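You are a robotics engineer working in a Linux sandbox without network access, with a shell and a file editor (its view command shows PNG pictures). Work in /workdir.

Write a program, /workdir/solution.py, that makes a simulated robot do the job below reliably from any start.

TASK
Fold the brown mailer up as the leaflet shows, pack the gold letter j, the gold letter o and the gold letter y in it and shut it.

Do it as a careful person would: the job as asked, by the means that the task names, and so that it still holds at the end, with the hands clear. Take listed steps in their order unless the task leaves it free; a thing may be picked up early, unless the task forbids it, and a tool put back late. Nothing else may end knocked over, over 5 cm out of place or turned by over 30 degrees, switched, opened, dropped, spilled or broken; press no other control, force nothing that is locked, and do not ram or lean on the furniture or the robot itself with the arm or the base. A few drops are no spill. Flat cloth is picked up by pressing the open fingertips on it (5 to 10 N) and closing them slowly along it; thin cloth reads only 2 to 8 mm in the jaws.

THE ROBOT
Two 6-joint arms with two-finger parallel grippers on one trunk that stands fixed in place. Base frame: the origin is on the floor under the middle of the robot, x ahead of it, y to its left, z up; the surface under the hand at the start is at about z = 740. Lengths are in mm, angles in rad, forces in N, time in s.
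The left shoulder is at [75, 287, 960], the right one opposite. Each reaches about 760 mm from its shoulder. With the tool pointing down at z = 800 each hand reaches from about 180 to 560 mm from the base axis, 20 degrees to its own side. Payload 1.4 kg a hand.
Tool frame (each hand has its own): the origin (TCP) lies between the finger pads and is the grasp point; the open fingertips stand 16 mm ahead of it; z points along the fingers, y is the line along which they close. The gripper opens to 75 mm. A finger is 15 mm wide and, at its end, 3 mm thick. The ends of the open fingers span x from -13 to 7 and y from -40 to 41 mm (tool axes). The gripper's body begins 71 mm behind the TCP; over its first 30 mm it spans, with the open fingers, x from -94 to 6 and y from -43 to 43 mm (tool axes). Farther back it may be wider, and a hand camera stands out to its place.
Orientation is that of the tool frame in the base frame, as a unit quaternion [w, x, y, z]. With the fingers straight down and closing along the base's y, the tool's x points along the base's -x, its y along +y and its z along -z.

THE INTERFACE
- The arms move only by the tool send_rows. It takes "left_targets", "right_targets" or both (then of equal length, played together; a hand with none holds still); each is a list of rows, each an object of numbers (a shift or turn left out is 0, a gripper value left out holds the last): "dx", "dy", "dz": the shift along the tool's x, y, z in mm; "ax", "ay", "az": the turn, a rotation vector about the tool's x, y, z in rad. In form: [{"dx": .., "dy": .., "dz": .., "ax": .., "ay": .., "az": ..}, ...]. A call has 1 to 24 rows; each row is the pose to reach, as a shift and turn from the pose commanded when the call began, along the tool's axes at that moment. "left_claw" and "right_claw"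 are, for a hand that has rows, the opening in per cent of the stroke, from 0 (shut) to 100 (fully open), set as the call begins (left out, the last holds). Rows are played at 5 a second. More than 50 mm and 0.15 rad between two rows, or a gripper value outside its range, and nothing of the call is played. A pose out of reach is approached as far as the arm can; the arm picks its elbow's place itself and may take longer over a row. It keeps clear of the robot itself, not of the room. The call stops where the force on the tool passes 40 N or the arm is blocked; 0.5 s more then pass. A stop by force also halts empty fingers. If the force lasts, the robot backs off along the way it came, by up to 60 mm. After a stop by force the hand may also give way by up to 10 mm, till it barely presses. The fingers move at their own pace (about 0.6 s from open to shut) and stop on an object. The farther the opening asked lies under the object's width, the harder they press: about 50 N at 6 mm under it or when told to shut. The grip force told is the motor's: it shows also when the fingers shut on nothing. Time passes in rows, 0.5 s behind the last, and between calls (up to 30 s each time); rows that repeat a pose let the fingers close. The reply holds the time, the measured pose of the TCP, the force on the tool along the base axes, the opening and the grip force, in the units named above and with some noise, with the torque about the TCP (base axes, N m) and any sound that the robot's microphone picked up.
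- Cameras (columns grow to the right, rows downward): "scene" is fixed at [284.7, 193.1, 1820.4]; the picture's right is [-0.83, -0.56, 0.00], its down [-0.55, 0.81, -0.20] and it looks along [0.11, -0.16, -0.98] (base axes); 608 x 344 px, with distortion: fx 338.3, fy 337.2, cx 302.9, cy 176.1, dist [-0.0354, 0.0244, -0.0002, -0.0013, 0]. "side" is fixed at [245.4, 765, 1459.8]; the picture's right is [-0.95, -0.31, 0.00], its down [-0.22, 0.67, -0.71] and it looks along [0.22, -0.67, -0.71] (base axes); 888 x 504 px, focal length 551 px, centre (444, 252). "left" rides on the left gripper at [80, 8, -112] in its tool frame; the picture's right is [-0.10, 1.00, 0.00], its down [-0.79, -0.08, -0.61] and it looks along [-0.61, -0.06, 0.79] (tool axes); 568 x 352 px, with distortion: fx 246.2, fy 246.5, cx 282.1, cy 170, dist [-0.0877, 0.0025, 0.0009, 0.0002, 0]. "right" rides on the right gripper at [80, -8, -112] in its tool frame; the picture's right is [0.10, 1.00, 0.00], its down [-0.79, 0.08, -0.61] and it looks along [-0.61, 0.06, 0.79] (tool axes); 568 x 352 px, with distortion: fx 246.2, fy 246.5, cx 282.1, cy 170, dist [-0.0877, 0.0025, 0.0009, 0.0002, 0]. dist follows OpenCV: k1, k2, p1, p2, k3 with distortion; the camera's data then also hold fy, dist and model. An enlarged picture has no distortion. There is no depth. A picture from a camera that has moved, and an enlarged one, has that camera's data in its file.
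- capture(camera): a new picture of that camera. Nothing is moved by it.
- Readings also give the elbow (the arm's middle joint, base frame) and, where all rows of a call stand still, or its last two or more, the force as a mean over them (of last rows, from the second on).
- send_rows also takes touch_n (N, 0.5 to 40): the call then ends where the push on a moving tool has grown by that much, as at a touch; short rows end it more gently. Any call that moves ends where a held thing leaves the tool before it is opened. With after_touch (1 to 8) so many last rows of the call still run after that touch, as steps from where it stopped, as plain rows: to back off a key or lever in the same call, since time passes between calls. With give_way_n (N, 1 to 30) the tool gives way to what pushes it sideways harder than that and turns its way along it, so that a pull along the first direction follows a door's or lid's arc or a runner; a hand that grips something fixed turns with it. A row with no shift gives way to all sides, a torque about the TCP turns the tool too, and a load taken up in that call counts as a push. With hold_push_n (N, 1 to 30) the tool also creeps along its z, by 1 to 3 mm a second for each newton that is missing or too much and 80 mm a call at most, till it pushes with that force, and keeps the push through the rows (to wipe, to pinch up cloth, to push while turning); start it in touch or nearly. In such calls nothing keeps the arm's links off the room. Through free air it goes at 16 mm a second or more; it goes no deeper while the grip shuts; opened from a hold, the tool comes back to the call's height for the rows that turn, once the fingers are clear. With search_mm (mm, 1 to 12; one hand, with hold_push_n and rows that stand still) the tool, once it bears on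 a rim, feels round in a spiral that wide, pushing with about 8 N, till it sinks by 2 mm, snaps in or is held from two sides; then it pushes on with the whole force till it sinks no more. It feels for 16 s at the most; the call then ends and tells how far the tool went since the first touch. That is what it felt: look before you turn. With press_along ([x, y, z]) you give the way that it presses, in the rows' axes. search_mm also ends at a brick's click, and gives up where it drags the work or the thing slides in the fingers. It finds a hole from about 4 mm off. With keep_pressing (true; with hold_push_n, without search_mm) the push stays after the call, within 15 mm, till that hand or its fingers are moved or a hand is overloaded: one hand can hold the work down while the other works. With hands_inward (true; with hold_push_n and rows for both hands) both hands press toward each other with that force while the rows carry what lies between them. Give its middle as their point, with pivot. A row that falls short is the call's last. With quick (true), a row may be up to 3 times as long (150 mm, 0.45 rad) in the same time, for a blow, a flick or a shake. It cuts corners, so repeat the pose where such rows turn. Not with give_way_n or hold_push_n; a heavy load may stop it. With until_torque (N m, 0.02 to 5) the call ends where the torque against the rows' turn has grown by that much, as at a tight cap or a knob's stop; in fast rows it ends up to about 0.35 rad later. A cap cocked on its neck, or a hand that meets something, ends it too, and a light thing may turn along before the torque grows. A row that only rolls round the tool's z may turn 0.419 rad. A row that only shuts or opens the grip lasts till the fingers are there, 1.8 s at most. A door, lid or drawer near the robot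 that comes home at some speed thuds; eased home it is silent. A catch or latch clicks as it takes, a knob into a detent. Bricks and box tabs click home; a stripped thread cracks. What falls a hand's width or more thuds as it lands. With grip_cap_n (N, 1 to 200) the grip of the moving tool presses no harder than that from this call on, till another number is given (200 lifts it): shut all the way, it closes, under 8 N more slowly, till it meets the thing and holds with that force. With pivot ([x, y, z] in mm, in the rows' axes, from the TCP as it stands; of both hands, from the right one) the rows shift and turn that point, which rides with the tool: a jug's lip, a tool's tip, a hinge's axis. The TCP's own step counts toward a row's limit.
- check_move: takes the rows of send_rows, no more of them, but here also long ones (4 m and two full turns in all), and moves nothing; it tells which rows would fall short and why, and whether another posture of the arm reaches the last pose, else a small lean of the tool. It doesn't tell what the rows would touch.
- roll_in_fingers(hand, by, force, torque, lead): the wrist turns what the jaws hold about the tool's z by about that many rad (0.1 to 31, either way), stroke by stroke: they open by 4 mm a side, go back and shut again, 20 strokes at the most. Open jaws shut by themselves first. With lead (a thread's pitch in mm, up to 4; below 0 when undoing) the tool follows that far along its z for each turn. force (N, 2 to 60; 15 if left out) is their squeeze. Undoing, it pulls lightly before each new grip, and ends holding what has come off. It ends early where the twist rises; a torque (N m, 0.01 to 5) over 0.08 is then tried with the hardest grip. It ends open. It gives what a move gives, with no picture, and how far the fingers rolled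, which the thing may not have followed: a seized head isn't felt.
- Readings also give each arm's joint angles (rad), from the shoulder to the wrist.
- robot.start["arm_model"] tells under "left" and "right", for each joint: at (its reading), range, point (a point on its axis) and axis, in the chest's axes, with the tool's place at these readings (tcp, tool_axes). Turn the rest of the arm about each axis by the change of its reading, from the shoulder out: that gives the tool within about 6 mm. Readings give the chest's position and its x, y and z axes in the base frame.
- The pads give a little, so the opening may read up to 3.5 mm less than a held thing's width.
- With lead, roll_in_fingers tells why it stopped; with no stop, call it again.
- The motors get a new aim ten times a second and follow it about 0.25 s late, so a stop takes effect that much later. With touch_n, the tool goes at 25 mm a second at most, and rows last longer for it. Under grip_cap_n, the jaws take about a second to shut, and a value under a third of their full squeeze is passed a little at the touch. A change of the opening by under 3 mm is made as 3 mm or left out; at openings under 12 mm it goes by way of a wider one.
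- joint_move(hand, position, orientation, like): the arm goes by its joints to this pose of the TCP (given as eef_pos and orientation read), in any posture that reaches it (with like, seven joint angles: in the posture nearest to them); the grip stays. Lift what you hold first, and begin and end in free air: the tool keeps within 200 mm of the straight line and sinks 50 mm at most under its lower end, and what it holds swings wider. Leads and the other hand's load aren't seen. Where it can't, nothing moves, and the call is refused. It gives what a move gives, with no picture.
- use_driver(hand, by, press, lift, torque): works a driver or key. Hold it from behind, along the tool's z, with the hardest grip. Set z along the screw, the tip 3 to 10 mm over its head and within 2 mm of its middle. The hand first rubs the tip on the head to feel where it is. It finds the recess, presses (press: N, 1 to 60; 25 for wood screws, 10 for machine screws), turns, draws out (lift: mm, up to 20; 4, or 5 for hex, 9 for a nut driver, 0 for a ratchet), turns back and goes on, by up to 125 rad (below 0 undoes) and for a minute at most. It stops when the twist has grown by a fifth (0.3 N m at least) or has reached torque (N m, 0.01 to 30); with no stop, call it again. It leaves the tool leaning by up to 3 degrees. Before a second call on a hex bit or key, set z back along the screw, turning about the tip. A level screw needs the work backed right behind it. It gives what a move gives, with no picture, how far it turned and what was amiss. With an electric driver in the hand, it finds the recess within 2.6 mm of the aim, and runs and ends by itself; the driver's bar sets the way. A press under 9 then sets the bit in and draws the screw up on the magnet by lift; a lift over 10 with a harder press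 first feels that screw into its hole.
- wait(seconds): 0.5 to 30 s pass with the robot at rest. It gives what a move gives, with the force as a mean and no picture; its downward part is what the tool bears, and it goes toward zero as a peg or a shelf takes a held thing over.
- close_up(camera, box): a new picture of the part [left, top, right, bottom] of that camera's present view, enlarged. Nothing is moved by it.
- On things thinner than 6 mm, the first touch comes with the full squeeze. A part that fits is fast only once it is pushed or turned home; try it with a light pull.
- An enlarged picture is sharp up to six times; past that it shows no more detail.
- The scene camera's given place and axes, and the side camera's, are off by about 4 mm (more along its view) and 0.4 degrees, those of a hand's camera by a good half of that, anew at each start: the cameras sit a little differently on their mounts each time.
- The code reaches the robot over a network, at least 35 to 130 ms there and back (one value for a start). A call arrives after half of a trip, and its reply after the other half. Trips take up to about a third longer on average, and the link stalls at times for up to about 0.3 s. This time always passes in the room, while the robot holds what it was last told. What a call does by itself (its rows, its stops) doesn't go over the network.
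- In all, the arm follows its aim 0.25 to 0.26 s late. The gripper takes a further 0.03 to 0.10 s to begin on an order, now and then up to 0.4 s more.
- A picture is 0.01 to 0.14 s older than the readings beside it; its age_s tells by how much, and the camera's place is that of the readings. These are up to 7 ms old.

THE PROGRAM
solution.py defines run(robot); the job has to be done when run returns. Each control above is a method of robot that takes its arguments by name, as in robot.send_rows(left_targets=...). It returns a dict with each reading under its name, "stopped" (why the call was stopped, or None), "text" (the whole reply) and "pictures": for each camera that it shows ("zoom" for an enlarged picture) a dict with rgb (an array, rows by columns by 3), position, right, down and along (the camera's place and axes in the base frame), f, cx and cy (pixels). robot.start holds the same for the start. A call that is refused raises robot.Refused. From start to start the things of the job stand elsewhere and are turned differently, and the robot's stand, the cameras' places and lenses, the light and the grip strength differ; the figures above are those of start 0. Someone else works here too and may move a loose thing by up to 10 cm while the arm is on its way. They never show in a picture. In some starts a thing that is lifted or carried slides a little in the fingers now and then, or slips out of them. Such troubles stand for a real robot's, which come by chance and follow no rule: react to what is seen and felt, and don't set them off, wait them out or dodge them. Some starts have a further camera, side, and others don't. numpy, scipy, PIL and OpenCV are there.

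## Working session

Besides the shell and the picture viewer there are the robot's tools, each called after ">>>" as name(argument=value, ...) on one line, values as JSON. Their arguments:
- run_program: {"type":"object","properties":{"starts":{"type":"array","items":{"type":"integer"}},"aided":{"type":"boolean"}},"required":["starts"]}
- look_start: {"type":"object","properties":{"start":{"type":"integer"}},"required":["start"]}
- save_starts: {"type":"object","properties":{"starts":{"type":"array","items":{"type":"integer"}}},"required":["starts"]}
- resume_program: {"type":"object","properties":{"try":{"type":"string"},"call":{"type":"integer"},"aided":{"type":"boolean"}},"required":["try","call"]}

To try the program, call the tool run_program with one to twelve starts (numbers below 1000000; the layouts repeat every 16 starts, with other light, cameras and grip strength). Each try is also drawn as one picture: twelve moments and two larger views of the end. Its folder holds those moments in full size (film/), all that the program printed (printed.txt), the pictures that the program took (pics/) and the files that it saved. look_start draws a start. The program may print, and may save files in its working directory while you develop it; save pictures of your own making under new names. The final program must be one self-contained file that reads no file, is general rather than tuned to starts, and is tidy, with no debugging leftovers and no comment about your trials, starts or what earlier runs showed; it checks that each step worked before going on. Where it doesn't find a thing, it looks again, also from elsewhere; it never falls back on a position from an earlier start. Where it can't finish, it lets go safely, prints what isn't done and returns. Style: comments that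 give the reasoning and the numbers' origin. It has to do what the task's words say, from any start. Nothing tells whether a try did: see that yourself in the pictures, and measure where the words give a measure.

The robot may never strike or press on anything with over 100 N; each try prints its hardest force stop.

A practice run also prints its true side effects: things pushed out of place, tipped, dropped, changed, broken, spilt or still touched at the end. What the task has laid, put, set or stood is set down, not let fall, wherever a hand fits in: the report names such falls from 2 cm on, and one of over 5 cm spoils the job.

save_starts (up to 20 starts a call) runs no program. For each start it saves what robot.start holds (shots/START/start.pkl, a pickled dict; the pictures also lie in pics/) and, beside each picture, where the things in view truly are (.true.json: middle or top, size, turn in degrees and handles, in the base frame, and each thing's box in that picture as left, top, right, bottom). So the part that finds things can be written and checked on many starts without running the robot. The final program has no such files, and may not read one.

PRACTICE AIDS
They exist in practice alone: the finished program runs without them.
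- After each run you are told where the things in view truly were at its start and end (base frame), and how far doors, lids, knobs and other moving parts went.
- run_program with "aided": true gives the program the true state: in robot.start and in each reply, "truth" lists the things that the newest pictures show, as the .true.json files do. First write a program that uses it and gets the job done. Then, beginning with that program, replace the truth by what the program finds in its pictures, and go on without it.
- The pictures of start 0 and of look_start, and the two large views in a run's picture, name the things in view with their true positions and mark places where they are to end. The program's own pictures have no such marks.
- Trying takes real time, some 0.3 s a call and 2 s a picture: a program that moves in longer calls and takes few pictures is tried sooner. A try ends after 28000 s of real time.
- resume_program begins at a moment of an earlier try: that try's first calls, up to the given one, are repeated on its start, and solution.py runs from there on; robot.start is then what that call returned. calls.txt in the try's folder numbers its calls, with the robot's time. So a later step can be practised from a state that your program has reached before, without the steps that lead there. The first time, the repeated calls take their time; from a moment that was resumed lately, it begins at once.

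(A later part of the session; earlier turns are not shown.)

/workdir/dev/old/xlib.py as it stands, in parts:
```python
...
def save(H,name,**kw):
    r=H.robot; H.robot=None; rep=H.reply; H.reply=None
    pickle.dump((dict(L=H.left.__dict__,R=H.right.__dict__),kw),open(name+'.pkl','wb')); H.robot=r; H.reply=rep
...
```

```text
truly, at the start (base frame, mm): brown mailer middle [364.0, 119.0, 741.0], turned -82.0 degrees; gold letter j middle [487.0, -324.0, 757.0], turned -130.0 degrees; brown mailer inside top [368.0, 120.0, 743.0], turned -82.0 degrees; gold letter o middle [420.0, -267.0, 757.0], turned -130.0 degrees; gold letter y middle [352.0, -211.0, 757.0], turned -130.0 degrees; brown mailer right front ear middle [286.0, -16.0, 741.0], turned to -0.0 degrees (shut 90.0, open 0.0); brown mailer front wall middle [267.0, 105.0, 741.0], turned to 0.0 degrees (shut 90.0, open 0.0); brown mailer right inner wall middle [396.0, -96.0, 741.0], turned to 0.0 degrees (shut 90.0, open 0.0); brown mailer right outer wall middle [384.0, -15.0, 741.0], turned to 0.0 degrees (shut 90.0, open 0.0); brown mailer right wall top middle [390.0, -56.0, 741.0], turned to 0.0 degrees (shut 90.0, open 0.0); order board middle [420.0, -267.0, 744.0], turned -130.0 degrees; brown mailer left front ear middle [250.0, 226.0, 741.0], turned to -0.0 degrees (shut 90.0, open 0.0); brown mailer right back ear middle [479.0, 12.0, 741.0], turned to 0.0 degrees (shut 90.0, open 0.0); brown mailer back wall middle [463.0, 133.0, 741.0], turned to -0.0 degrees (shut 90.0, open 0.0); brown mailer left outer wall middle [345.0, 254.0, 741.0], turned to 0.0 degrees (shut 90.0, open 0.0); brown mailer left wall top middle [339.0, 294.0, 741.0], turned to 0.0 degrees (shut 90.0, open 0.0)
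truly, at the end (base frame, mm): brown mailer middle [382.0, 141.0, 741.0], turned -89.0 degrees; gold letter j middle [368.0, 92.0, 751.0], turned 3.0 degrees; brown mailer inside top [386.0, 141.0, 743.0], turned -89.0 degrees; gold letter o middle [376.0, 190.0, 751.0], turned -89.0 degrees; gold letter y middle [409.0, 146.0, 751.0], turned -88.0 degrees; brown mailer left wall top middle [381.0, 236.0, 816.0], turned to 90.4 degrees (shut 90.0, open 0.0); brown mailer left front ear middle [346.0, 235.0, 778.0], turned to 89.6 degrees (shut 90.0, open 0.0); brown mailer left outer wall middle [380.0, 239.0, 779.0], turned to 89.6 degrees (shut 90.0, open 0.0); brown mailer left inner wall middle [381.0, 232.0, 780.0], turned to 89.1 degrees (shut 90.0, open 0.0); brown mailer left lid wing middle [382.0, 226.0, 786.0], turned to 93.0 degrees (shut 90.0, open 0.0); brown mailer left back ear middle [414.0, 236.0, 777.0], turned to 89.6 degrees (shut 90.0, open 0.0); order board middle [420.0, -267.0, 744.0], turned -130.0 degrees
truly, parts that move: brown mailer right front ear turns from 90 (shut) to 0 (open) degrees: -0 at the start, -0 to 171.9 on the way, 89.6 at the end; brown mailer front wall turns from 90 (shut) to 0 (open) degrees: 0 at the start, 0 to 92.2 on the way, 89.3 at the end; brown mailer right inner wall turns from 90 (shut) to 0 (open) degrees: 0 at the start, 0 to 110.9 on the way, 86.3 at the end; brown mailer right outer wall turns from 90 (shut) to 0 (open) degrees: 0 at the start, -0.8 to 90.4 on the way, 89.7 at the end; brown mailer right wall top turns from 90 (shut) to 0 (open) degrees: 0 at the start, -4.8 to 98.1 on the way, 93.1 at the end; brown mailer left front ear turns from 90 (shut) to 0 (open) degrees: -0 at the start, -0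 to 172 on the way, 89.6 at the end; brown mailer right back ear turns from 90 (shut) to 0 (open) degrees: 0 at the start, 0 to 172 on the way, 89.6 at the end; brown mailer back wall turns from 90 (shut) to 0 (open) degrees: -0 at the start, -0.1 to 91 on the way, 91 at the end
The mailer is folded up, holds the three letters and is shut.

start 240: the program ran to its end; ended at 1199 s after 609 calls; force stops 1, the hardest at 40 N; side effects: none; picture: runs/079_start240/film.png
truly, at the start (base frame, mm): brown mailer middle [359.0, 178.0, 741.0], turned -94.0 degrees; gold letter j middle [430.0, -298.0, 757.0], turned -148.0 degrees; brown mailer inside top [363.0, 177.0, 743.0], turned -94.0 degrees; gold letter o middle [384.0, -223.0, 757.0], turned -148.0 degrees; gold letter y middle [338.0, -148.0, 757.0], turned -148.0 degrees; brown mailer right front ear middle [253.0, 62.0, 741.0], turned to -0.0 degrees (shut 90.0, open 0.0); brown mailer right outer wall middle [350.0, 42.0, 741.0], turned to 0.0 degrees (shut 90.0, open 0.0); order board middle [384.0, -223.0, 744.0], turned -148.0 degrees; brown mailer right wall top middle [347.0, 1.0, 741.0], turned to 0.0 degrees (shut 90.0, open 0.0); brown mailer front wall middle [260.0, 184.0, 741.0], turned to 0.0 degrees (shut 90.0, open 0.0); brown mailer right inner wall middle [345.0, -39.0, 741.0], turned to 0.0 degrees (shut 90.0, open 0.0); brown mailer right back ear middle [448.0, 49.0, 741.0], turned to 0.0 degrees (shut 90.0, open 0.0); brown mailer back wall middle [458.0, 171.0, 741.0], turned to -0.0 degrees (shut 90.0, open 0.0); brown mailer left front ear middle [269.0, 306.0, 741.0], turned to -0.0 degrees (shut 90.0, open 0.0); brown mailer left outer wall middle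 [368.0, 313.0, 741.0], turned to 0.0 degrees (shut 90.0, open 0.0); brown mailer right lid wing middle [547.0, 50.0, 741.0], turned to 0.0 degrees (shut 90.0, open 0.0)
truly, at the end (base frame, mm): brown mailer middle [377.0, 144.0, 741.0], turned -90.0 degrees; gold letter j middle [363.0, 95.0, 751.0], turned 2.0 degrees; brown mailer inside top [381.0, 144.0, 743.0], turned -90.0 degrees; gold letter o middle [368.0, 194.0, 751.0], turned -105.0 degrees; gold letter y middle [397.0, 147.0, 751.0], turned -91.0 degrees; brown mailer left wall top middle [378.0, 239.0, 816.0], turned to 91.0 degrees (shut 90.0, open 0.0); brown mailer left front ear middle [343.0, 239.0, 778.0], turned to 89.6 degrees (shut 90.0, open 0.0); brown mailer left outer wall middle [378.0, 242.0, 779.0], turned to 89.6 degrees (shut 90.0, open 0.0); brown mailer left inner wall middle [378.0, 235.0, 779.0], turned to 88.4 degrees (shut 90.0, open 0.0); brown mailer left lid wing middle [379.0, 229.0, 786.0], turned to 92.9 degrees (shut 90.0, open 0.0); brown mailer left back ear middle [411.0, 239.0, 777.0], turned to 89.6 degrees (shut 90.0, open 0.0)
truly, parts that move: brown mailer right front ear turns from 90 (shut) to 0 (open) degrees: -0 at the start, -0 to 172 on the way, 89.6 at the end; brown mailer right outer wall turns from 90 (shut) to 0 (open) degrees: 0 at the start, -0.1 to 90.4 on the way, 89.7 at the end; brown mailer right wall top turns from 90 (shut) to 0 (open) degrees: 0 at the start, -1.9 to 98 on the way, 93 at the end; brown mailer front wall turns from 90 (shut) to 0 (open) degrees: 0 at the start, 0 to 92.2 on the way, 89.3 at the end; brown mailer right inner wall turns from 90 (shut) to 0 (open) degrees: 0 at the start, 0 to 110.8 on the way, 86.4 at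 the end; brown mailer right back ear turns from 90 (shut) to 0 (open) degrees: 0 at the start, 0 to 171.8 on the way, 89.6 at the end; brown mailer back wall turns from 90 (shut) to 0 (open) degrees: -0 at the start, -0.4 to 91 on the way, 91 at the end; brown mailer left front ear turns from 90 (shut) to 0 (open) degrees: -0 at the start, -0 to 172 on the way, 89.6 at the end
The mailer is folded up, holds the three letters and is shut.

start 241: the program ran to its end; ended at 1245 s after 634 calls; force stops 2, the hardest at 40 N; side effects: none; picture: runs/079_start241/film.png
truly, at the start (base frame, mm): brown mailer middle [452.0, 265.0, 741.0], turned -81.0 degrees; gold letter j middle [440.0, -59.0, 757.0], turned 97.0 degrees; brown mailer inside top [456.0, 266.0, 743.0], turned -81.0 degrees; gold letter o middle [528.0, -49.0, 757.0], turned 97.0 degrees; gold letter y middle [615.0, -38.0, 757.0], turned 97.0 degrees; brown mailer front wall middle [354.0, 250.0, 741.0], turned to 0.0 degrees (shut 90.0, open 0.0); brown mailer right front ear middle [374.0, 129.0, 741.0], turned to -0.0 degrees (shut 90.0, open 0.0); brown mailer left front ear middle [336.0, 371.0, 741.0], turned to -0.0 degrees (shut 90.0, open 0.0); brown mailer right outer wall middle [473.0, 131.0, 741.0], turned to 0.0 degrees (shut 90.0, open 0.0); brown mailer left outer wall middle [431.0, 400.0, 741.0], turned to 0.0 degrees (shut 90.0, open 0.0); brown mailer right wall top middle [479.0, 91.0, 741.0], turned to 0.0 degrees (shut 90.0, open 0.0); brown mailer left wall top middle [424.0, 440.0, 741.0], turned to 0.0 degrees (shut 90.0, open 0.0); brown mailer back wall middle [550.0, 281.0, 741.0], turned to -0.0 degrees (shut 90.0, open 0.0); brown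 mailer right inner wall middle [485.0, 51.0, 741.0], turned to 0.0 degrees (shut 90.0, open 0.0); brown mailer right back ear middle [567.0, 159.0, 741.0], turned to 0.0 degrees (shut 90.0, open 0.0); brown mailer left inner wall middle [418.0, 480.0, 741.0], turned to 0.0 degrees (shut 90.0, open 0.0)
truly, at the end (base frame, mm): brown mailer middle [382.0, 154.0, 741.0], turned -89.0 degrees; gold letter j middle [408.0, 155.0, 751.0], turned -179.0 degrees; brown mailer inside top [386.0, 154.0, 743.0], turned -89.0 degrees; gold letter o middle [366.0, 201.0, 751.0], turned 84.0 degrees; gold letter y middle [376.0, 100.0, 751.0], turned 89.0 degrees; brown mailer left wall top middle [380.0, 249.0, 817.0], turned to 86.8 degrees (shut 90.0, open 0.0); brown mailer left front ear middle [346.0, 249.0, 778.0], turned to 89.6 degrees (shut 90.0, open 0.0); brown mailer left outer wall middle [380.0, 253.0, 779.0], turned to 89.6 degrees (shut 90.0, open 0.0); brown mailer left inner wall middle [380.0, 246.0, 780.0], turned to 92.6 degrees (shut 90.0, open 0.0); brown mailer left lid wing middle [382.0, 239.0, 786.0], turned to 93.7 degrees (shut 90.0, open 0.0); brown mailer left back ear middle [413.0, 250.0, 777.0], turned to 89.6 degrees (shut 90.0, open 0.0)
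truly, parts that move: brown mailer front wall turns from 90 (shut) to 0 (open) degrees: 0 at the start, -0.2 to 92.2 on the way, 89.3 at the end; brown mailer right front ear turns from 90 (shut) to 0 (open) degrees: -0 at the start, -0 to 172 on the way, 89.6 at the end; brown mailer left front ear turns from 90 (shut) to 0 (open) degrees: -0 at the start, -0 to 172 on the way, 89.6 at the end; brown mailer right outer wall turns from 90 (shut) to 0 (open) degrees: 0 at the start, -0.1 to 90.4 on the way, 89.7 at the end; brown mailer left outer wall turns from 90 (shut) to 0 (open) degrees: 0 at the start, -0.1 to 91.1 on the way, 89.6 at the end; brown mailer right wall top turns from 90 (shut) to 0 (open) degrees: 0 at the start, -1.4 to 97.8 on the way, 93.6 at the end; brown mailer left wall top turns from 90 (shut) to 0 (open) degrees: 0 at the start, -0.8 to 97.5 on the way, 86.8 at the end; brown mailer back wall turns from 90 (shut) to 0 (open) degrees: -0 at the start, -0.1 to 91 on the way, 91 at the end
The mailer is folded up, holds the three letters and is shut.

start 243: the program ran to its end; ended at 1190 s after 625 calls; force stops 3, the hardest at 40 N; side effects: none; picture: runs/079_start243/film.png
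truly, at the start (base frame, mm): brown mailer middle [337.0, 221.0, 741.0], turned -90.0 degrees; gold letter j middle [444.0, -96.0, 757.0], turned -35.0 degrees; brown mailer inside top [341.0, 221.0, 743.0], turned -90.0 degrees; gold letter o middle [393.0, -168.0, 757.0], turned -35.0 degrees; gold letter y middle [343.0, -240.0, 757.0], turned -35.0 degrees; brown mailer right inner wall middle [338.0, 4.0, 741.0], turned to 0.0 degrees (shut 90.0, open 0.0); brown mailer back wall middle [437.0, 222.0, 741.0], turned to -0.0 degrees (shut 90.0, open 0.0); brown mailer right outer wall middle [338.0, 85.0, 741.0], turned to 0.0 degrees (shut 90.0, open 0.0); order board middle [393.0, -168.0, 744.0], turned -35.0 degrees; brown mailer right back ear middle [436.0, 99.0, 741.0], turned to 0.0 degrees (shut 90.0, open 0.0); brown mailer front wall middle [239.0, 221.0, 741.0], turned to 0.0 degrees (shut 90.0, open 0.0); brown mailer right wall top middle [338.0, 44.0, 741.0], turned to 0.0 degrees (shut 90.0, open 0.0); brown mailer right front ear middle [240.0, 98.0, 741.0], turned to -0.0 degrees (shut 90.0, open 0.0); brown mailer left outer wall middle [337.0, 357.0, 741.0], turned to 0.0 degrees (shut 90.0, open 0.0); brown mailer left back ear middle [435.0, 344.0, 741.0], turned to 0.0 degrees (shut 90.0, open 0.0); brown mailer lid middle [534.0, 222.0, 741.0], turned to -0.0 degrees (shut 90.0, open 0.0)
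truly, at the end (base frame, mm): brown mailer middle [370.0, 136.0, 741.0], turned -89.0 degrees; gold letter j middle [355.0, 91.0, 751.0], turned 2.0 degrees; brown mailer inside top [374.0, 136.0, 743.0], turned -89.0 degrees; gold letter o middle [361.0, 188.0, 751.0], turned -90.0 degrees; gold letter y middle [397.0, 142.0, 751.0], turned -90.0 degrees; brown mailer left wall top middle [368.0, 231.0, 817.0], turned to 85.1 degrees (shut 90.0, open 0.0); brown mailer left front ear middle [334.0, 231.0, 778.0], turned to 89.6 degrees (shut 90.0, open 0.0); brown mailer left outer wall middle [368.0, 235.0, 779.0], turned to 89.7 degrees (shut 90.0, open 0.0); brown mailer left inner wall middle [368.0, 228.0, 780.0], turned to 94.4 degrees (shut 90.0, open 0.0); brown mailer left lid wing middle [370.0, 222.0, 786.0], turned to 93.0 degrees (shut 90.0, open 0.0); brown mailer left back ear middle [401.0, 232.0, 777.0], turned to 89.6 degrees (shut 90.0, open 0.0)
truly, parts that move: brown mailer right inner wall turns from 90 (shut) to 0 (open) degrees: 0 at the start, 0 to 109.7 on the way, 86.8 at the end; brown mailer back wall turns from 90 (shut) to 0 (open) degrees: -0 at the start, -0.1 to 91 on the way, 91 at the end; brown mailer right outer wall turns from 90 (shut) to 0 (open) degrees: 0 at the start, -0.9 to 90.4 on the way, 89.7 at the end; brown mailer right back ear turns from 90 (shut) to 0 (open) degrees: 0 at the start, 0 to 172 on the way, 89.6 at the end; brown mailer front wall turns from 90 (shut) to 0 (open) degrees: 0 at the start, -0.1 to 92.2 on the way, 89.4 at the end; brown mailer right wall top turns from 90 (shut) to 0 (open) degrees: 0 at the start, -5 to 97.9 on the way, 92.7 at the end; brown mailer right front ear turns from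 90 (shut) to 0 (open) degrees: -0 at the start, -0 to 171.9 on the way, 89.6 at the end; brown mailer left outer wall turns from 90 (shut) to 0 (open) degrees: 0 at the start, -0.1 to 90.6 on the way, 89.7 at the end
The mailer is folded up, holds the three letters and is shut.

start 244: the program ran to its end; ended at 1241 s after 635 calls; force stops 2, the hardest at 40 N; side effects: none; picture: runs/079_start244/film.png
truly, at the start (base frame, mm): brown mailer middle [380.0, 224.0, 741.0], turned -105.0 degrees; gold letter j middle [487.0, -126.0, 757.0], turned 100.0 degrees; brown mailer inside top [384.0, 223.0, 743.0], turned -105.0 degrees; gold letter o middle [574.0, -111.0, 757.0], turned 100.0 degrees; gold letter y middle [660.0, -96.0, 757.0], turned 100.0 degrees; brown mailer right outer wall middle [346.0, 92.0, 741.0], turned to 0.0 degrees (shut 90.0, open 0.0); brown mailer right front ear middle [255.0, 130.0, 741.0], turned to -0.0 degrees (shut 90.0, open 0.0); brown mailer right wall top middle [335.0, 53.0, 741.0], turned to 0.0 degrees (shut 90.0, open 0.0); brown mailer front wall middle [285.0, 249.0, 741.0], turned to 0.0 degrees (shut 90.0, open 0.0); brown mailer right back ear middle [444.0, 81.0, 741.0], turned to 0.0 degrees (shut 90.0, open 0.0); brown mailer back wall middle [476.0, 199.0, 741.0], turned to -0.0 degrees (shut 90.0, open 0.0); brown mailer right inner wall middle [325.0, 14.0, 741.0], turned to 0.0 degrees (shut 90.0, open 0.0); brown mailer left outer wall middle [415.0, 355.0, 741.0], turned to 0.0 degrees (shut 90.0, open 0.0); brown mailer right lid wing middle [541.0, 63.0, 741.0], turned to 0.0 degrees (shut 90.0, open 0.0); brown mailer left front ear middle [317.0, 367.0, 741.0], turned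 to -0.0 degrees (shut 90.0, open 0.0); brown mailer lid middle [570.0, 174.0, 741.0], turned to -0.0 degrees (shut 90.0, open 0.0)
truly, at the end (base frame, mm): brown mailer middle [359.0, 143.0, 741.0], turned -89.0 degrees; gold letter j middle [387.0, 145.0, 751.0], turned -178.0 degrees; brown mailer inside top [363.0, 144.0, 743.0], turned -89.0 degrees; gold letter o middle [341.0, 194.0, 751.0], turned 100.0 degrees; gold letter y middle [356.0, 92.0, 751.0], turned 91.0 degrees; brown mailer left wall top middle [358.0, 239.0, 817.0], turned to 87.7 degrees (shut 90.0, open 0.0); brown mailer left front ear middle [324.0, 238.0, 778.0], turned to 89.6 degrees (shut 90.0, open 0.0); brown mailer left outer wall middle [358.0, 242.0, 779.0], turned to 89.6 degrees (shut 90.0, open 0.0); brown mailer left inner wall middle [358.0, 235.0, 780.0], turned to 91.7 degrees (shut 90.0, open 0.0); brown mailer left lid wing middle [359.0, 229.0, 786.0], turned to 93.3 degrees (shut 90.0, open 0.0); brown mailer left back ear middle [391.0, 239.0, 777.0], turned to 89.6 degrees (shut 90.0, open 0.0)
truly, parts that move: brown mailer right outer wall turns from 90 (shut) to 0 (open) degrees: 0 at the start, -0.3 to 90.4 on the way, 89.7 at the end; brown mailer right front ear turns from 90 (shut) to 0 (open) degrees: -0 at the start, -0 to 171.8 on the way, 89.6 at the end; brown mailer right wall top turns from 90 (shut) to 0 (open) degrees: 0 at the start, -2.8 to 97.9 on the way, 93.5 at the end; brown mailer front wall turns from 90 (shut) to 0 (open) degrees: 0 at the start, -0.1 to 92.2 on the way, 89.4 at the end; brown mailer right back ear turns from 90 (shut) to 0 (open) degrees: 0 at the start, 0 to 172 on the way, 89.6 at the end; brown mailer back wall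 turns from 90 (shut) to 0 (open) degrees: -0 at the start, -0.3 to 91 on the way, 91 at the end; brown mailer right inner wall turns from 90 (shut) to 0 (open) degrees: 0 at the start, 0 to 110 on the way, 85.9 at the end; brown mailer left outer wall turns from 90 (shut) to 0 (open) degrees: 0 at the start, -0.1 to 92.2 on the way, 89.6 at the end
Setback in packing the letters: the letter o is not in the fingers.
The mailer is folded up, holds the three letters and is shut.

start 246: the program ran to its end; ended at 1231 s after 644 calls; force stops 1, the hardest at 40 N; side effects: none; picture: runs/079_start246/film.png
truly, at the start (base frame, mm): brown mailer middle [304.0, 119.0, 741.0], turned -103.0 degrees; gold letter j middle [273.0, -222.0, 757.0], turned 56.0 degrees; brown mailer inside top [308.0, 118.0, 743.0], turned -103.0 degrees; gold letter o middle [346.0, -271.0, 757.0], turned 56.0 degrees; gold letter y middle [419.0, -320.0, 757.0], turned 56.0 degrees; order board middle [346.0, -271.0, 744.0], turned 56.0 degrees; brown mailer front wall middle [208.0, 141.0, 741.0], turned to 0.0 degrees (shut 90.0, open 0.0); brown mailer right outer wall middle [275.0, -14.0, 741.0], turned to 0.0 degrees (shut 90.0, open 0.0); brown mailer right front ear middle [182.0, 21.0, 741.0], turned to -0.0 degrees (shut 90.0, open 0.0); brown mailer back wall middle [401.0, 98.0, 741.0], turned to -0.0 degrees (shut 90.0, open 0.0); brown mailer right wall top middle [266.0, -53.0, 741.0], turned to 0.0 degrees (shut 90.0, open 0.0); brown mailer right back ear middle [373.0, -22.0, 741.0], turned to 0.0 degrees (shut 90.0, open 0.0); brown mailer right inner wall middle [257.0, -93.0, 741.0], turned to 0.0 degrees (shut 90.0, open 0.0); brown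 mailer left front ear middle [236.0, 260.0, 741.0], turned to -0.0 degrees (shut 90.0, open 0.0); brown mailer left outer wall middle [334.0, 252.0, 741.0], turned to 0.0 degrees (shut 90.0, open 0.0); brown mailer left back ear middle [426.0, 218.0, 741.0], turned to 0.0 degrees (shut 90.0, open 0.0)
truly, at the end (base frame, mm): brown mailer middle [380.0, 158.0, 741.0], turned -89.0 degrees; brown mailer inside top [384.0, 158.0, 743.0], turned -89.0 degrees; gold letter o middle [371.0, 206.0, 751.0], turned 111.0 degrees; gold letter y middle [372.0, 106.0, 751.0], turned 94.0 degrees; brown mailer left wall top middle [378.0, 253.0, 817.0], turned to 85.9 degrees (shut 90.0, open 0.0); order board middle [346.0, -272.0, 744.0], turned 56.0 degrees; brown mailer left front ear middle [343.0, 252.0, 778.0], turned to 89.6 degrees (shut 90.0, open 0.0); brown mailer left outer wall middle [378.0, 256.0, 779.0], turned to 89.7 degrees (shut 90.0, open 0.0); brown mailer left inner wall middle [378.0, 249.0, 780.0], turned to 93.5 degrees (shut 90.0, open 0.0); brown mailer left lid wing middle [379.0, 243.0, 786.0], turned to 92.4 degrees (shut 90.0, open 0.0); brown mailer left back ear middle [411.0, 253.0, 777.0], turned to 89.6 degrees (shut 90.0, open 0.0)
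truly, parts that move: brown mailer front wall turns from 90 (shut) to 0 (open) degrees: 0 at the start, 0 to 92.2 on the way, 89.3 at the end; brown mailer right outer wall turns from 90 (shut) to 0 (open) degrees: 0 at the start, -0.1 to 90.4 on the way, 89.7 at the end; brown mailer right front ear turns from 90 (shut) to 0 (open) degrees: -0 at the start, -0 to 171.2 on the way, 89.6 at the end; brown mailer back wall turns from 90 (shut) to 0 (open) degrees: -0 at the start, -0.3 to 91 on the way, 91 at the end; brown mailer right wall top turns from 90 (shut) to 0 (open) degrees: 0 at the start, -1 to 98 on the way, 93.2 at the end; brown mailer right back ear turns from 90 (shut) to 0 (open) degrees: 0 at the start, 0 to 171.6 on the way, 89.6 at the end; brown mailer right inner wall turns from 90 (shut) to 0 (open) degrees: 0 at the start, 0 to 111.6 on the way, 86.3 at the end; brown mailer left front ear turns from 90 (shut) to 0 (open) degrees: -0 at the start, -0 to 172 on the way, 89.6 at the end
The mailer is folded up, holds the three letters and is shut.
```

```bash
cd /workdir; cmp solution.py dev/old/079/solution.py && echo same; ls runs | grep ^079; ls runs/079_start233; ls runs/079_start233/film; ls runs/079_start233/pics | tail -30; cat dev/pm.py
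```

```text
same
079_start233
079_start234
079_start235
079_start236
079_start237
079_start238
079_start239
079_start240
079_start241
079_start243
079_start244
079_start246
calls.txt
film
film.png
pics
printed.txt
solution.py
00_0s.png
01_35s.png
02_82s.png
03_124s.png
04_196s.png
05_276s.png
06_427s.png
07_591s.png
08_733s.png
09_835s.png
10_1032s.png
11_1148s.png
510_zoom.json
510_zoom.png
519_zoom.json
519_zoom.png
522_zoom.json
522_zoom.png
524_left.json
524_left.png
527_zoom.json
527_zoom.png
532_zoom.json
532_zoom.png
552_zoom.json
552_zoom.png
557_zoom.json
557_zoom.png
575_zoom.json
575_zoom.png
579_left.json
579_left.png
583_zoom.json
583_zoom.png
597_zoom.json
597_zoom.png
599_zoom.json
599_zoom.png
623_zoom.json
623_zoom.png
627_left.json
627_left.png
"""pm.py RUN from to cols height [kinds]: montage of a run's pictures by number"""
import sys, glob, os
from PIL import Image, ImageDraw
run, a, b, cols, h = sys.argv[1], int(sys.argv[2]), int(sys.argv[3]), int(sys.argv[4]), int(sys.argv[5])
kinds = sys.argv[6].split(",") if len(sys.argv) > 6 else None
fs = [f for f in sorted(glob.glob(f"/workdir/runs/{run}/pics/*.png")) if os.path.basename(f)[:3].isdigit() and a <= int(os.path.basename(f)[:3]) <= b and (not kinds or any(k in os.path.basename(f) for k in kinds))]
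w = int(h * 1.3)
rows = (len(fs) + cols - 1) // cols
M = Image.new("RGB", (cols * w, rows * h))
for i, f in enumerate(fs):
    im = Image.open(f).convert("RGB"); im.thumbnail((w, h))
    ImageDraw.Draw(im).text((2, 2), os.path.basename(f)[:-4], fill=(255, 0, 0))
    M.paste(im, (i % cols * w, i // cols * h))
M.save("/workdir/dev/m.png"); print(len(fs), M.size)
```

View /workdir/runs/079_start233/film.png

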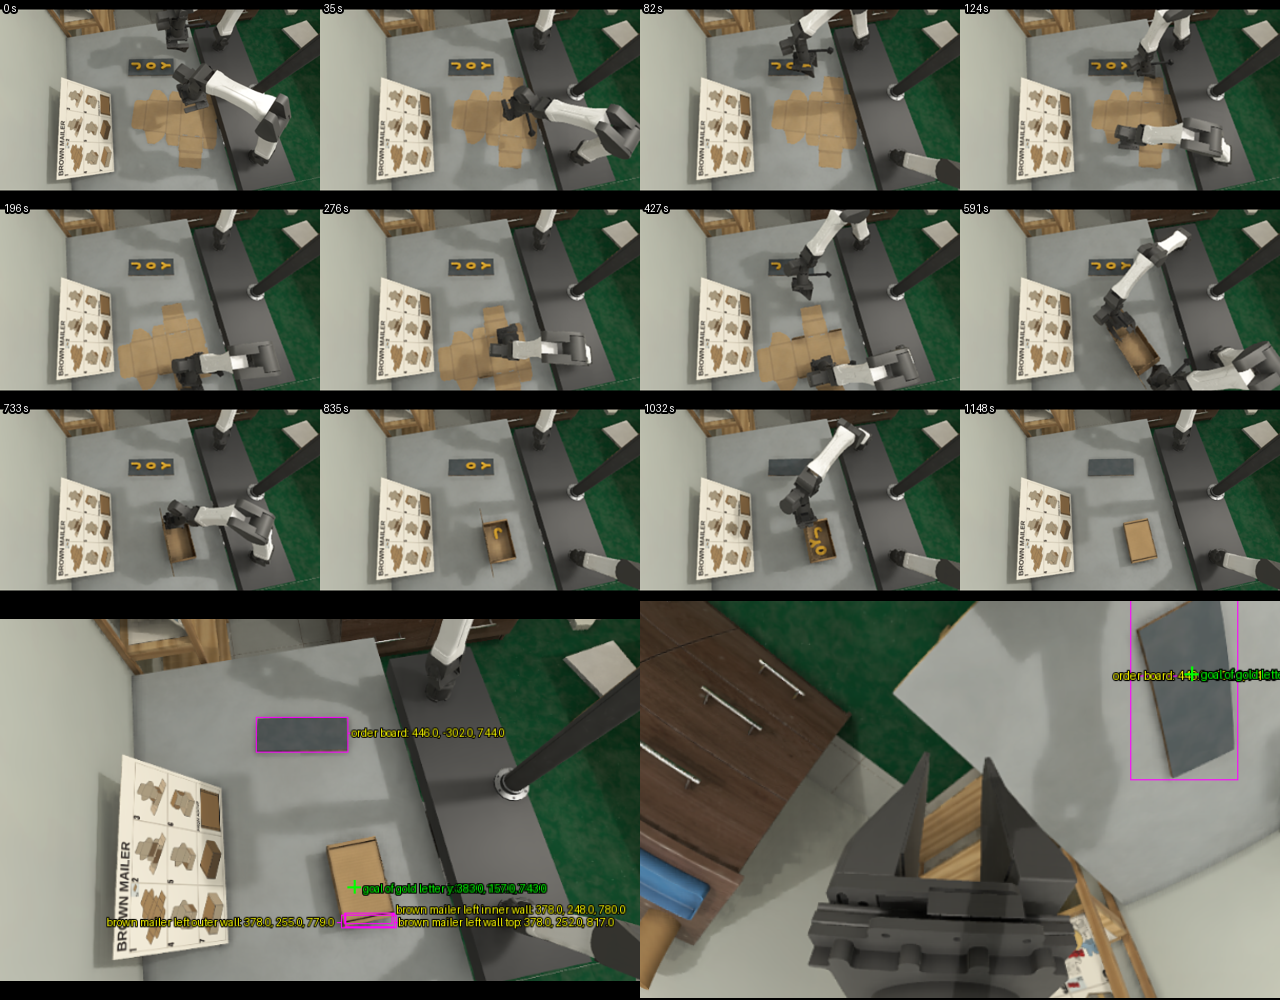

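```bash
cd /workdir; cat runs/079_start233/printed.txt; python3 -c "
from PIL import Image
import glob
for f in sorted(glob.glob('runs/079_start233/film/*'))[-1:]+['runs/079_start233/film.png']: print(f, Image.open(f).size)"; for d in runs/079_*; do echo $d; cat $d/printed.txt | head -8; done
```

```text
The mailer is folded up, holds the three letters and is shut.
runs/079_start233/film/11_1148s.png (640, 400)
runs/079_start233/film.png (1280, 1000)
runs/079_start233
The mailer is folded up, holds the three letters and is shut.
runs/079_start234
Setback in packing the letters: the letter y is not in the fingers.
The mailer is folded up, holds the three letters and is shut.
runs/079_start235
The mailer is folded up, holds the three letters and is shut.
runs/079_start236
The mailer is folded up, holds the three letters and is shut.
runs/079_start237
The mailer is folded up, holds the three letters and is shut.
runs/079_start238
The mailer is folded up, holds the three letters and is shut.
runs/079_start239
The mailer is folded up, holds the three letters and is shut.
runs/079_start240
The mailer is folded up, holds the three letters and is shut.
runs/079_start241
The mailer is folded up, holds the three letters and is shut.
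runs/079_start243
The mailer is folded up, holds the three letters and is shut.
runs/079_start244
Setback in packing the letters: the letter o is not in the fingers.
The mailer is folded up, holds the three letters and is shut.
runs/079_start246
The mailer is folded up, holds the three letters and is shut.
```

```bash
cd /workdir; python3 - <<'E'
from PIL import Image, ImageDraw
import glob
ds=sorted(glob.glob('runs/079_*'))
M=Image.new('RGB',(4*480,3*300))
for i,d in enumerate(ds):
    f=sorted(glob.glob(d+'/film/*'))[-1]
    im=Image.open(f).convert('RGB').resize((480,300),Image.LANCZOS)
    ImageDraw.Draw(im).text((4,4),d[-3:],fill=(255,255,0))
    M.paste(im,(i%4*480,i//4*300))
M.save('dev/ends.png')
for d in ds:
    print(d,[f.split('/')[-1][:-4] for f in sorted(glob.glob(d+'/pics/*.png'))[-14:]])
E
```

```text
runs/079_start233 ['519_zoom', '522_zoom', '524_left', '527_zoom', '532_zoom', '552_zoom', '557_zoom', '575_zoom', '579_left', '583_zoom', '597_zoom', '599_zoom', '623_zoom', '627_left']
runs/079_start234 ['571_zoom', '574_zoom', '576_left', '580_zoom', '585_zoom', '606_zoom', '611_zoom', '629_zoom', '633_left', '639_zoom', '652_zoom', '654_zoom', '679_zoom', '683_left']
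runs/079_start235 ['537_zoom', '541_zoom', '543_left', '547_zoom', '553_zoom', '572_zoom', '577_zoom', '595_zoom', '599_left', '602_zoom', '616_zoom', '618_zoom', '643_zoom', '647_left']
runs/079_start236 ['572_zoom', '574_left', '578_zoom', '583_zoom', '604_zoom', '609_zoom', '627_zoom', '632_left', '637_zoom', '650_zoom', '652_zoom', '677_zoom', '681_left', '686_right']
runs/079_start237 ['532_zoom', '536_zoom', '538_left', '542_zoom', '548_zoom', '568_zoom', '573_zoom', '592_zoom', '596_left', '600_zoom', '614_zoom', '616_zoom', '641_zoom', '645_left']
runs/079_start238 ['568_zoom', '572_zoom', '574_left', '578_zoom', '583_zoom', '604_zoom', '609_zoom', '628_zoom', '632_left', '637_zoom', '651_zoom', '653_zoom', '677_zoom', '681_left']
runs/079_start239 ['567_zoom', '570_zoom', '572_left', '576_zoom', '581_zoom', '602_zoom', '607_zoom', '625_zoom', '629_left', '634_zoom', '647_zoom', '649_zoom', '674_zoom', '678_left']
runs/079_start240 ['556_zoom', '560_zoom', '562_left', '565_zoom', '570_zoom', '591_zoom', '596_zoom', '614_zoom', '618_left', '623_zoom', '636_zoom', '638_zoom', '663_zoom', '667_left']
runs/079_start241 ['579_zoom', '583_zoom', '585_left', '588_zoom', '593_zoom', '614_zoom', '619_zoom', '638_zoom', '642_left', '647_zoom', '660_zoom', '662_zoom', '687_zoom', '691_left']
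runs/079_start243 ['570_zoom', '574_zoom', '576_left', '580_zoom', '585_zoom', '606_zoom', '611_zoom', '630_zoom', '634_left', '638_zoom', '651_zoom', '653_zoom', '678_zoom', '682_left']
runs/079_start244 ['580_zoom', '583_zoom', '585_left', '588_zoom', '593_zoom', '613_zoom', '618_zoom', '635_zoom', '640_left', '644_zoom', '657_zoom', '659_zoom', '686_zoom', '690_left']
runs/079_start246 ['588_zoom', '592_zoom', '594_left', '599_zoom', '604_zoom', '624_zoom', '629_zoom', '646_zoom', '650_left', '653_zoom', '667_zoom', '669_zoom', '696_zoom', '700_left']
```

View /workdir/dev/ends.png

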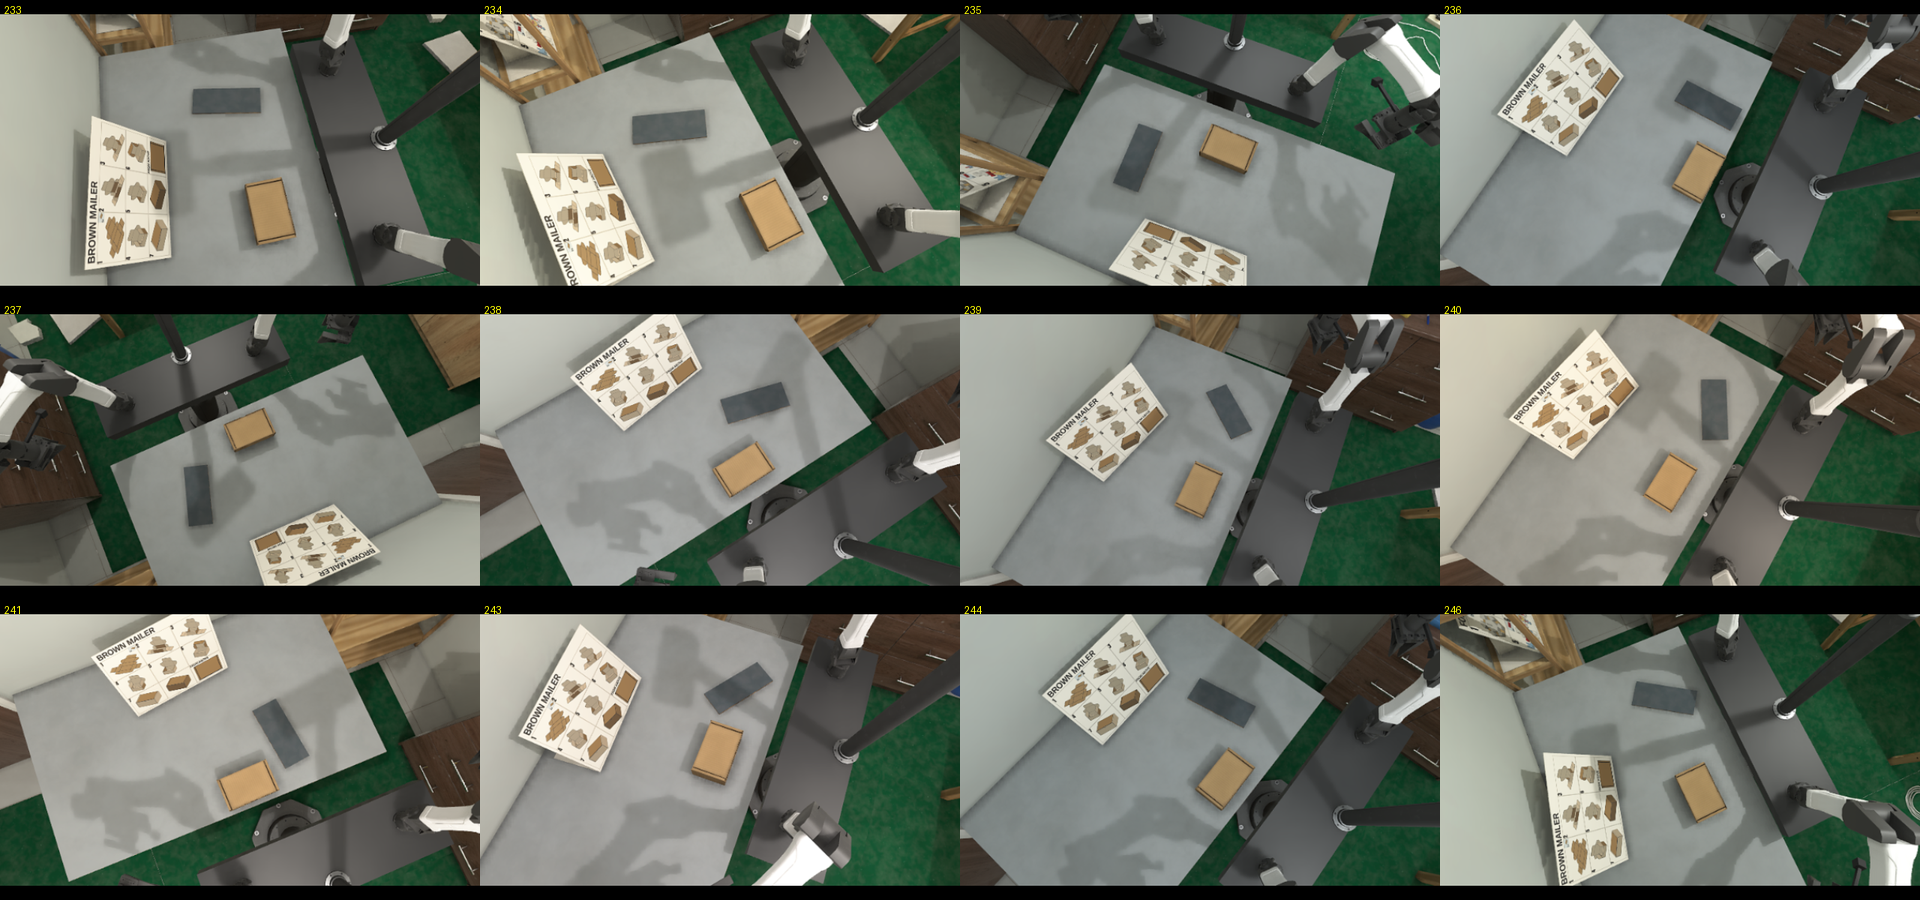

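```bash
cd /workdir; python3 - <<'E'
from PIL import Image, ImageDraw
import glob
ds=sorted(glob.glob('runs/079_*'))
def mont(pick,name,w=400,h=310):
    M=Image.new('RGB',(4*w,3*h))
    for i,d in enumerate(ds):
        f=pick(d)
        im=Image.open(f).convert('RGB'); im.thumbnail((w,h),Image.LANCZOS)
        ImageDraw.Draw(im).text((4,4),d[-3:]+' '+f.split('/')[-1],fill=(255,0,0))
        M.paste(im,(i%4*w,i//4*h))
    M.save('dev/'+name)
mont(lambda d: sorted(glob.glob(d+'/pics/*_left.png'))[-3],'inside.png',440,280)
mont(lambda d: sorted(glob.glob(d+'/pics/*_zoom.png'))[-1],'shut.png')
mont(lambda d: sorted(glob.glob(d+'/pics/*_left.png'))[-1],'shut_left.png',440,280)
E
```

```text
(no output)
```

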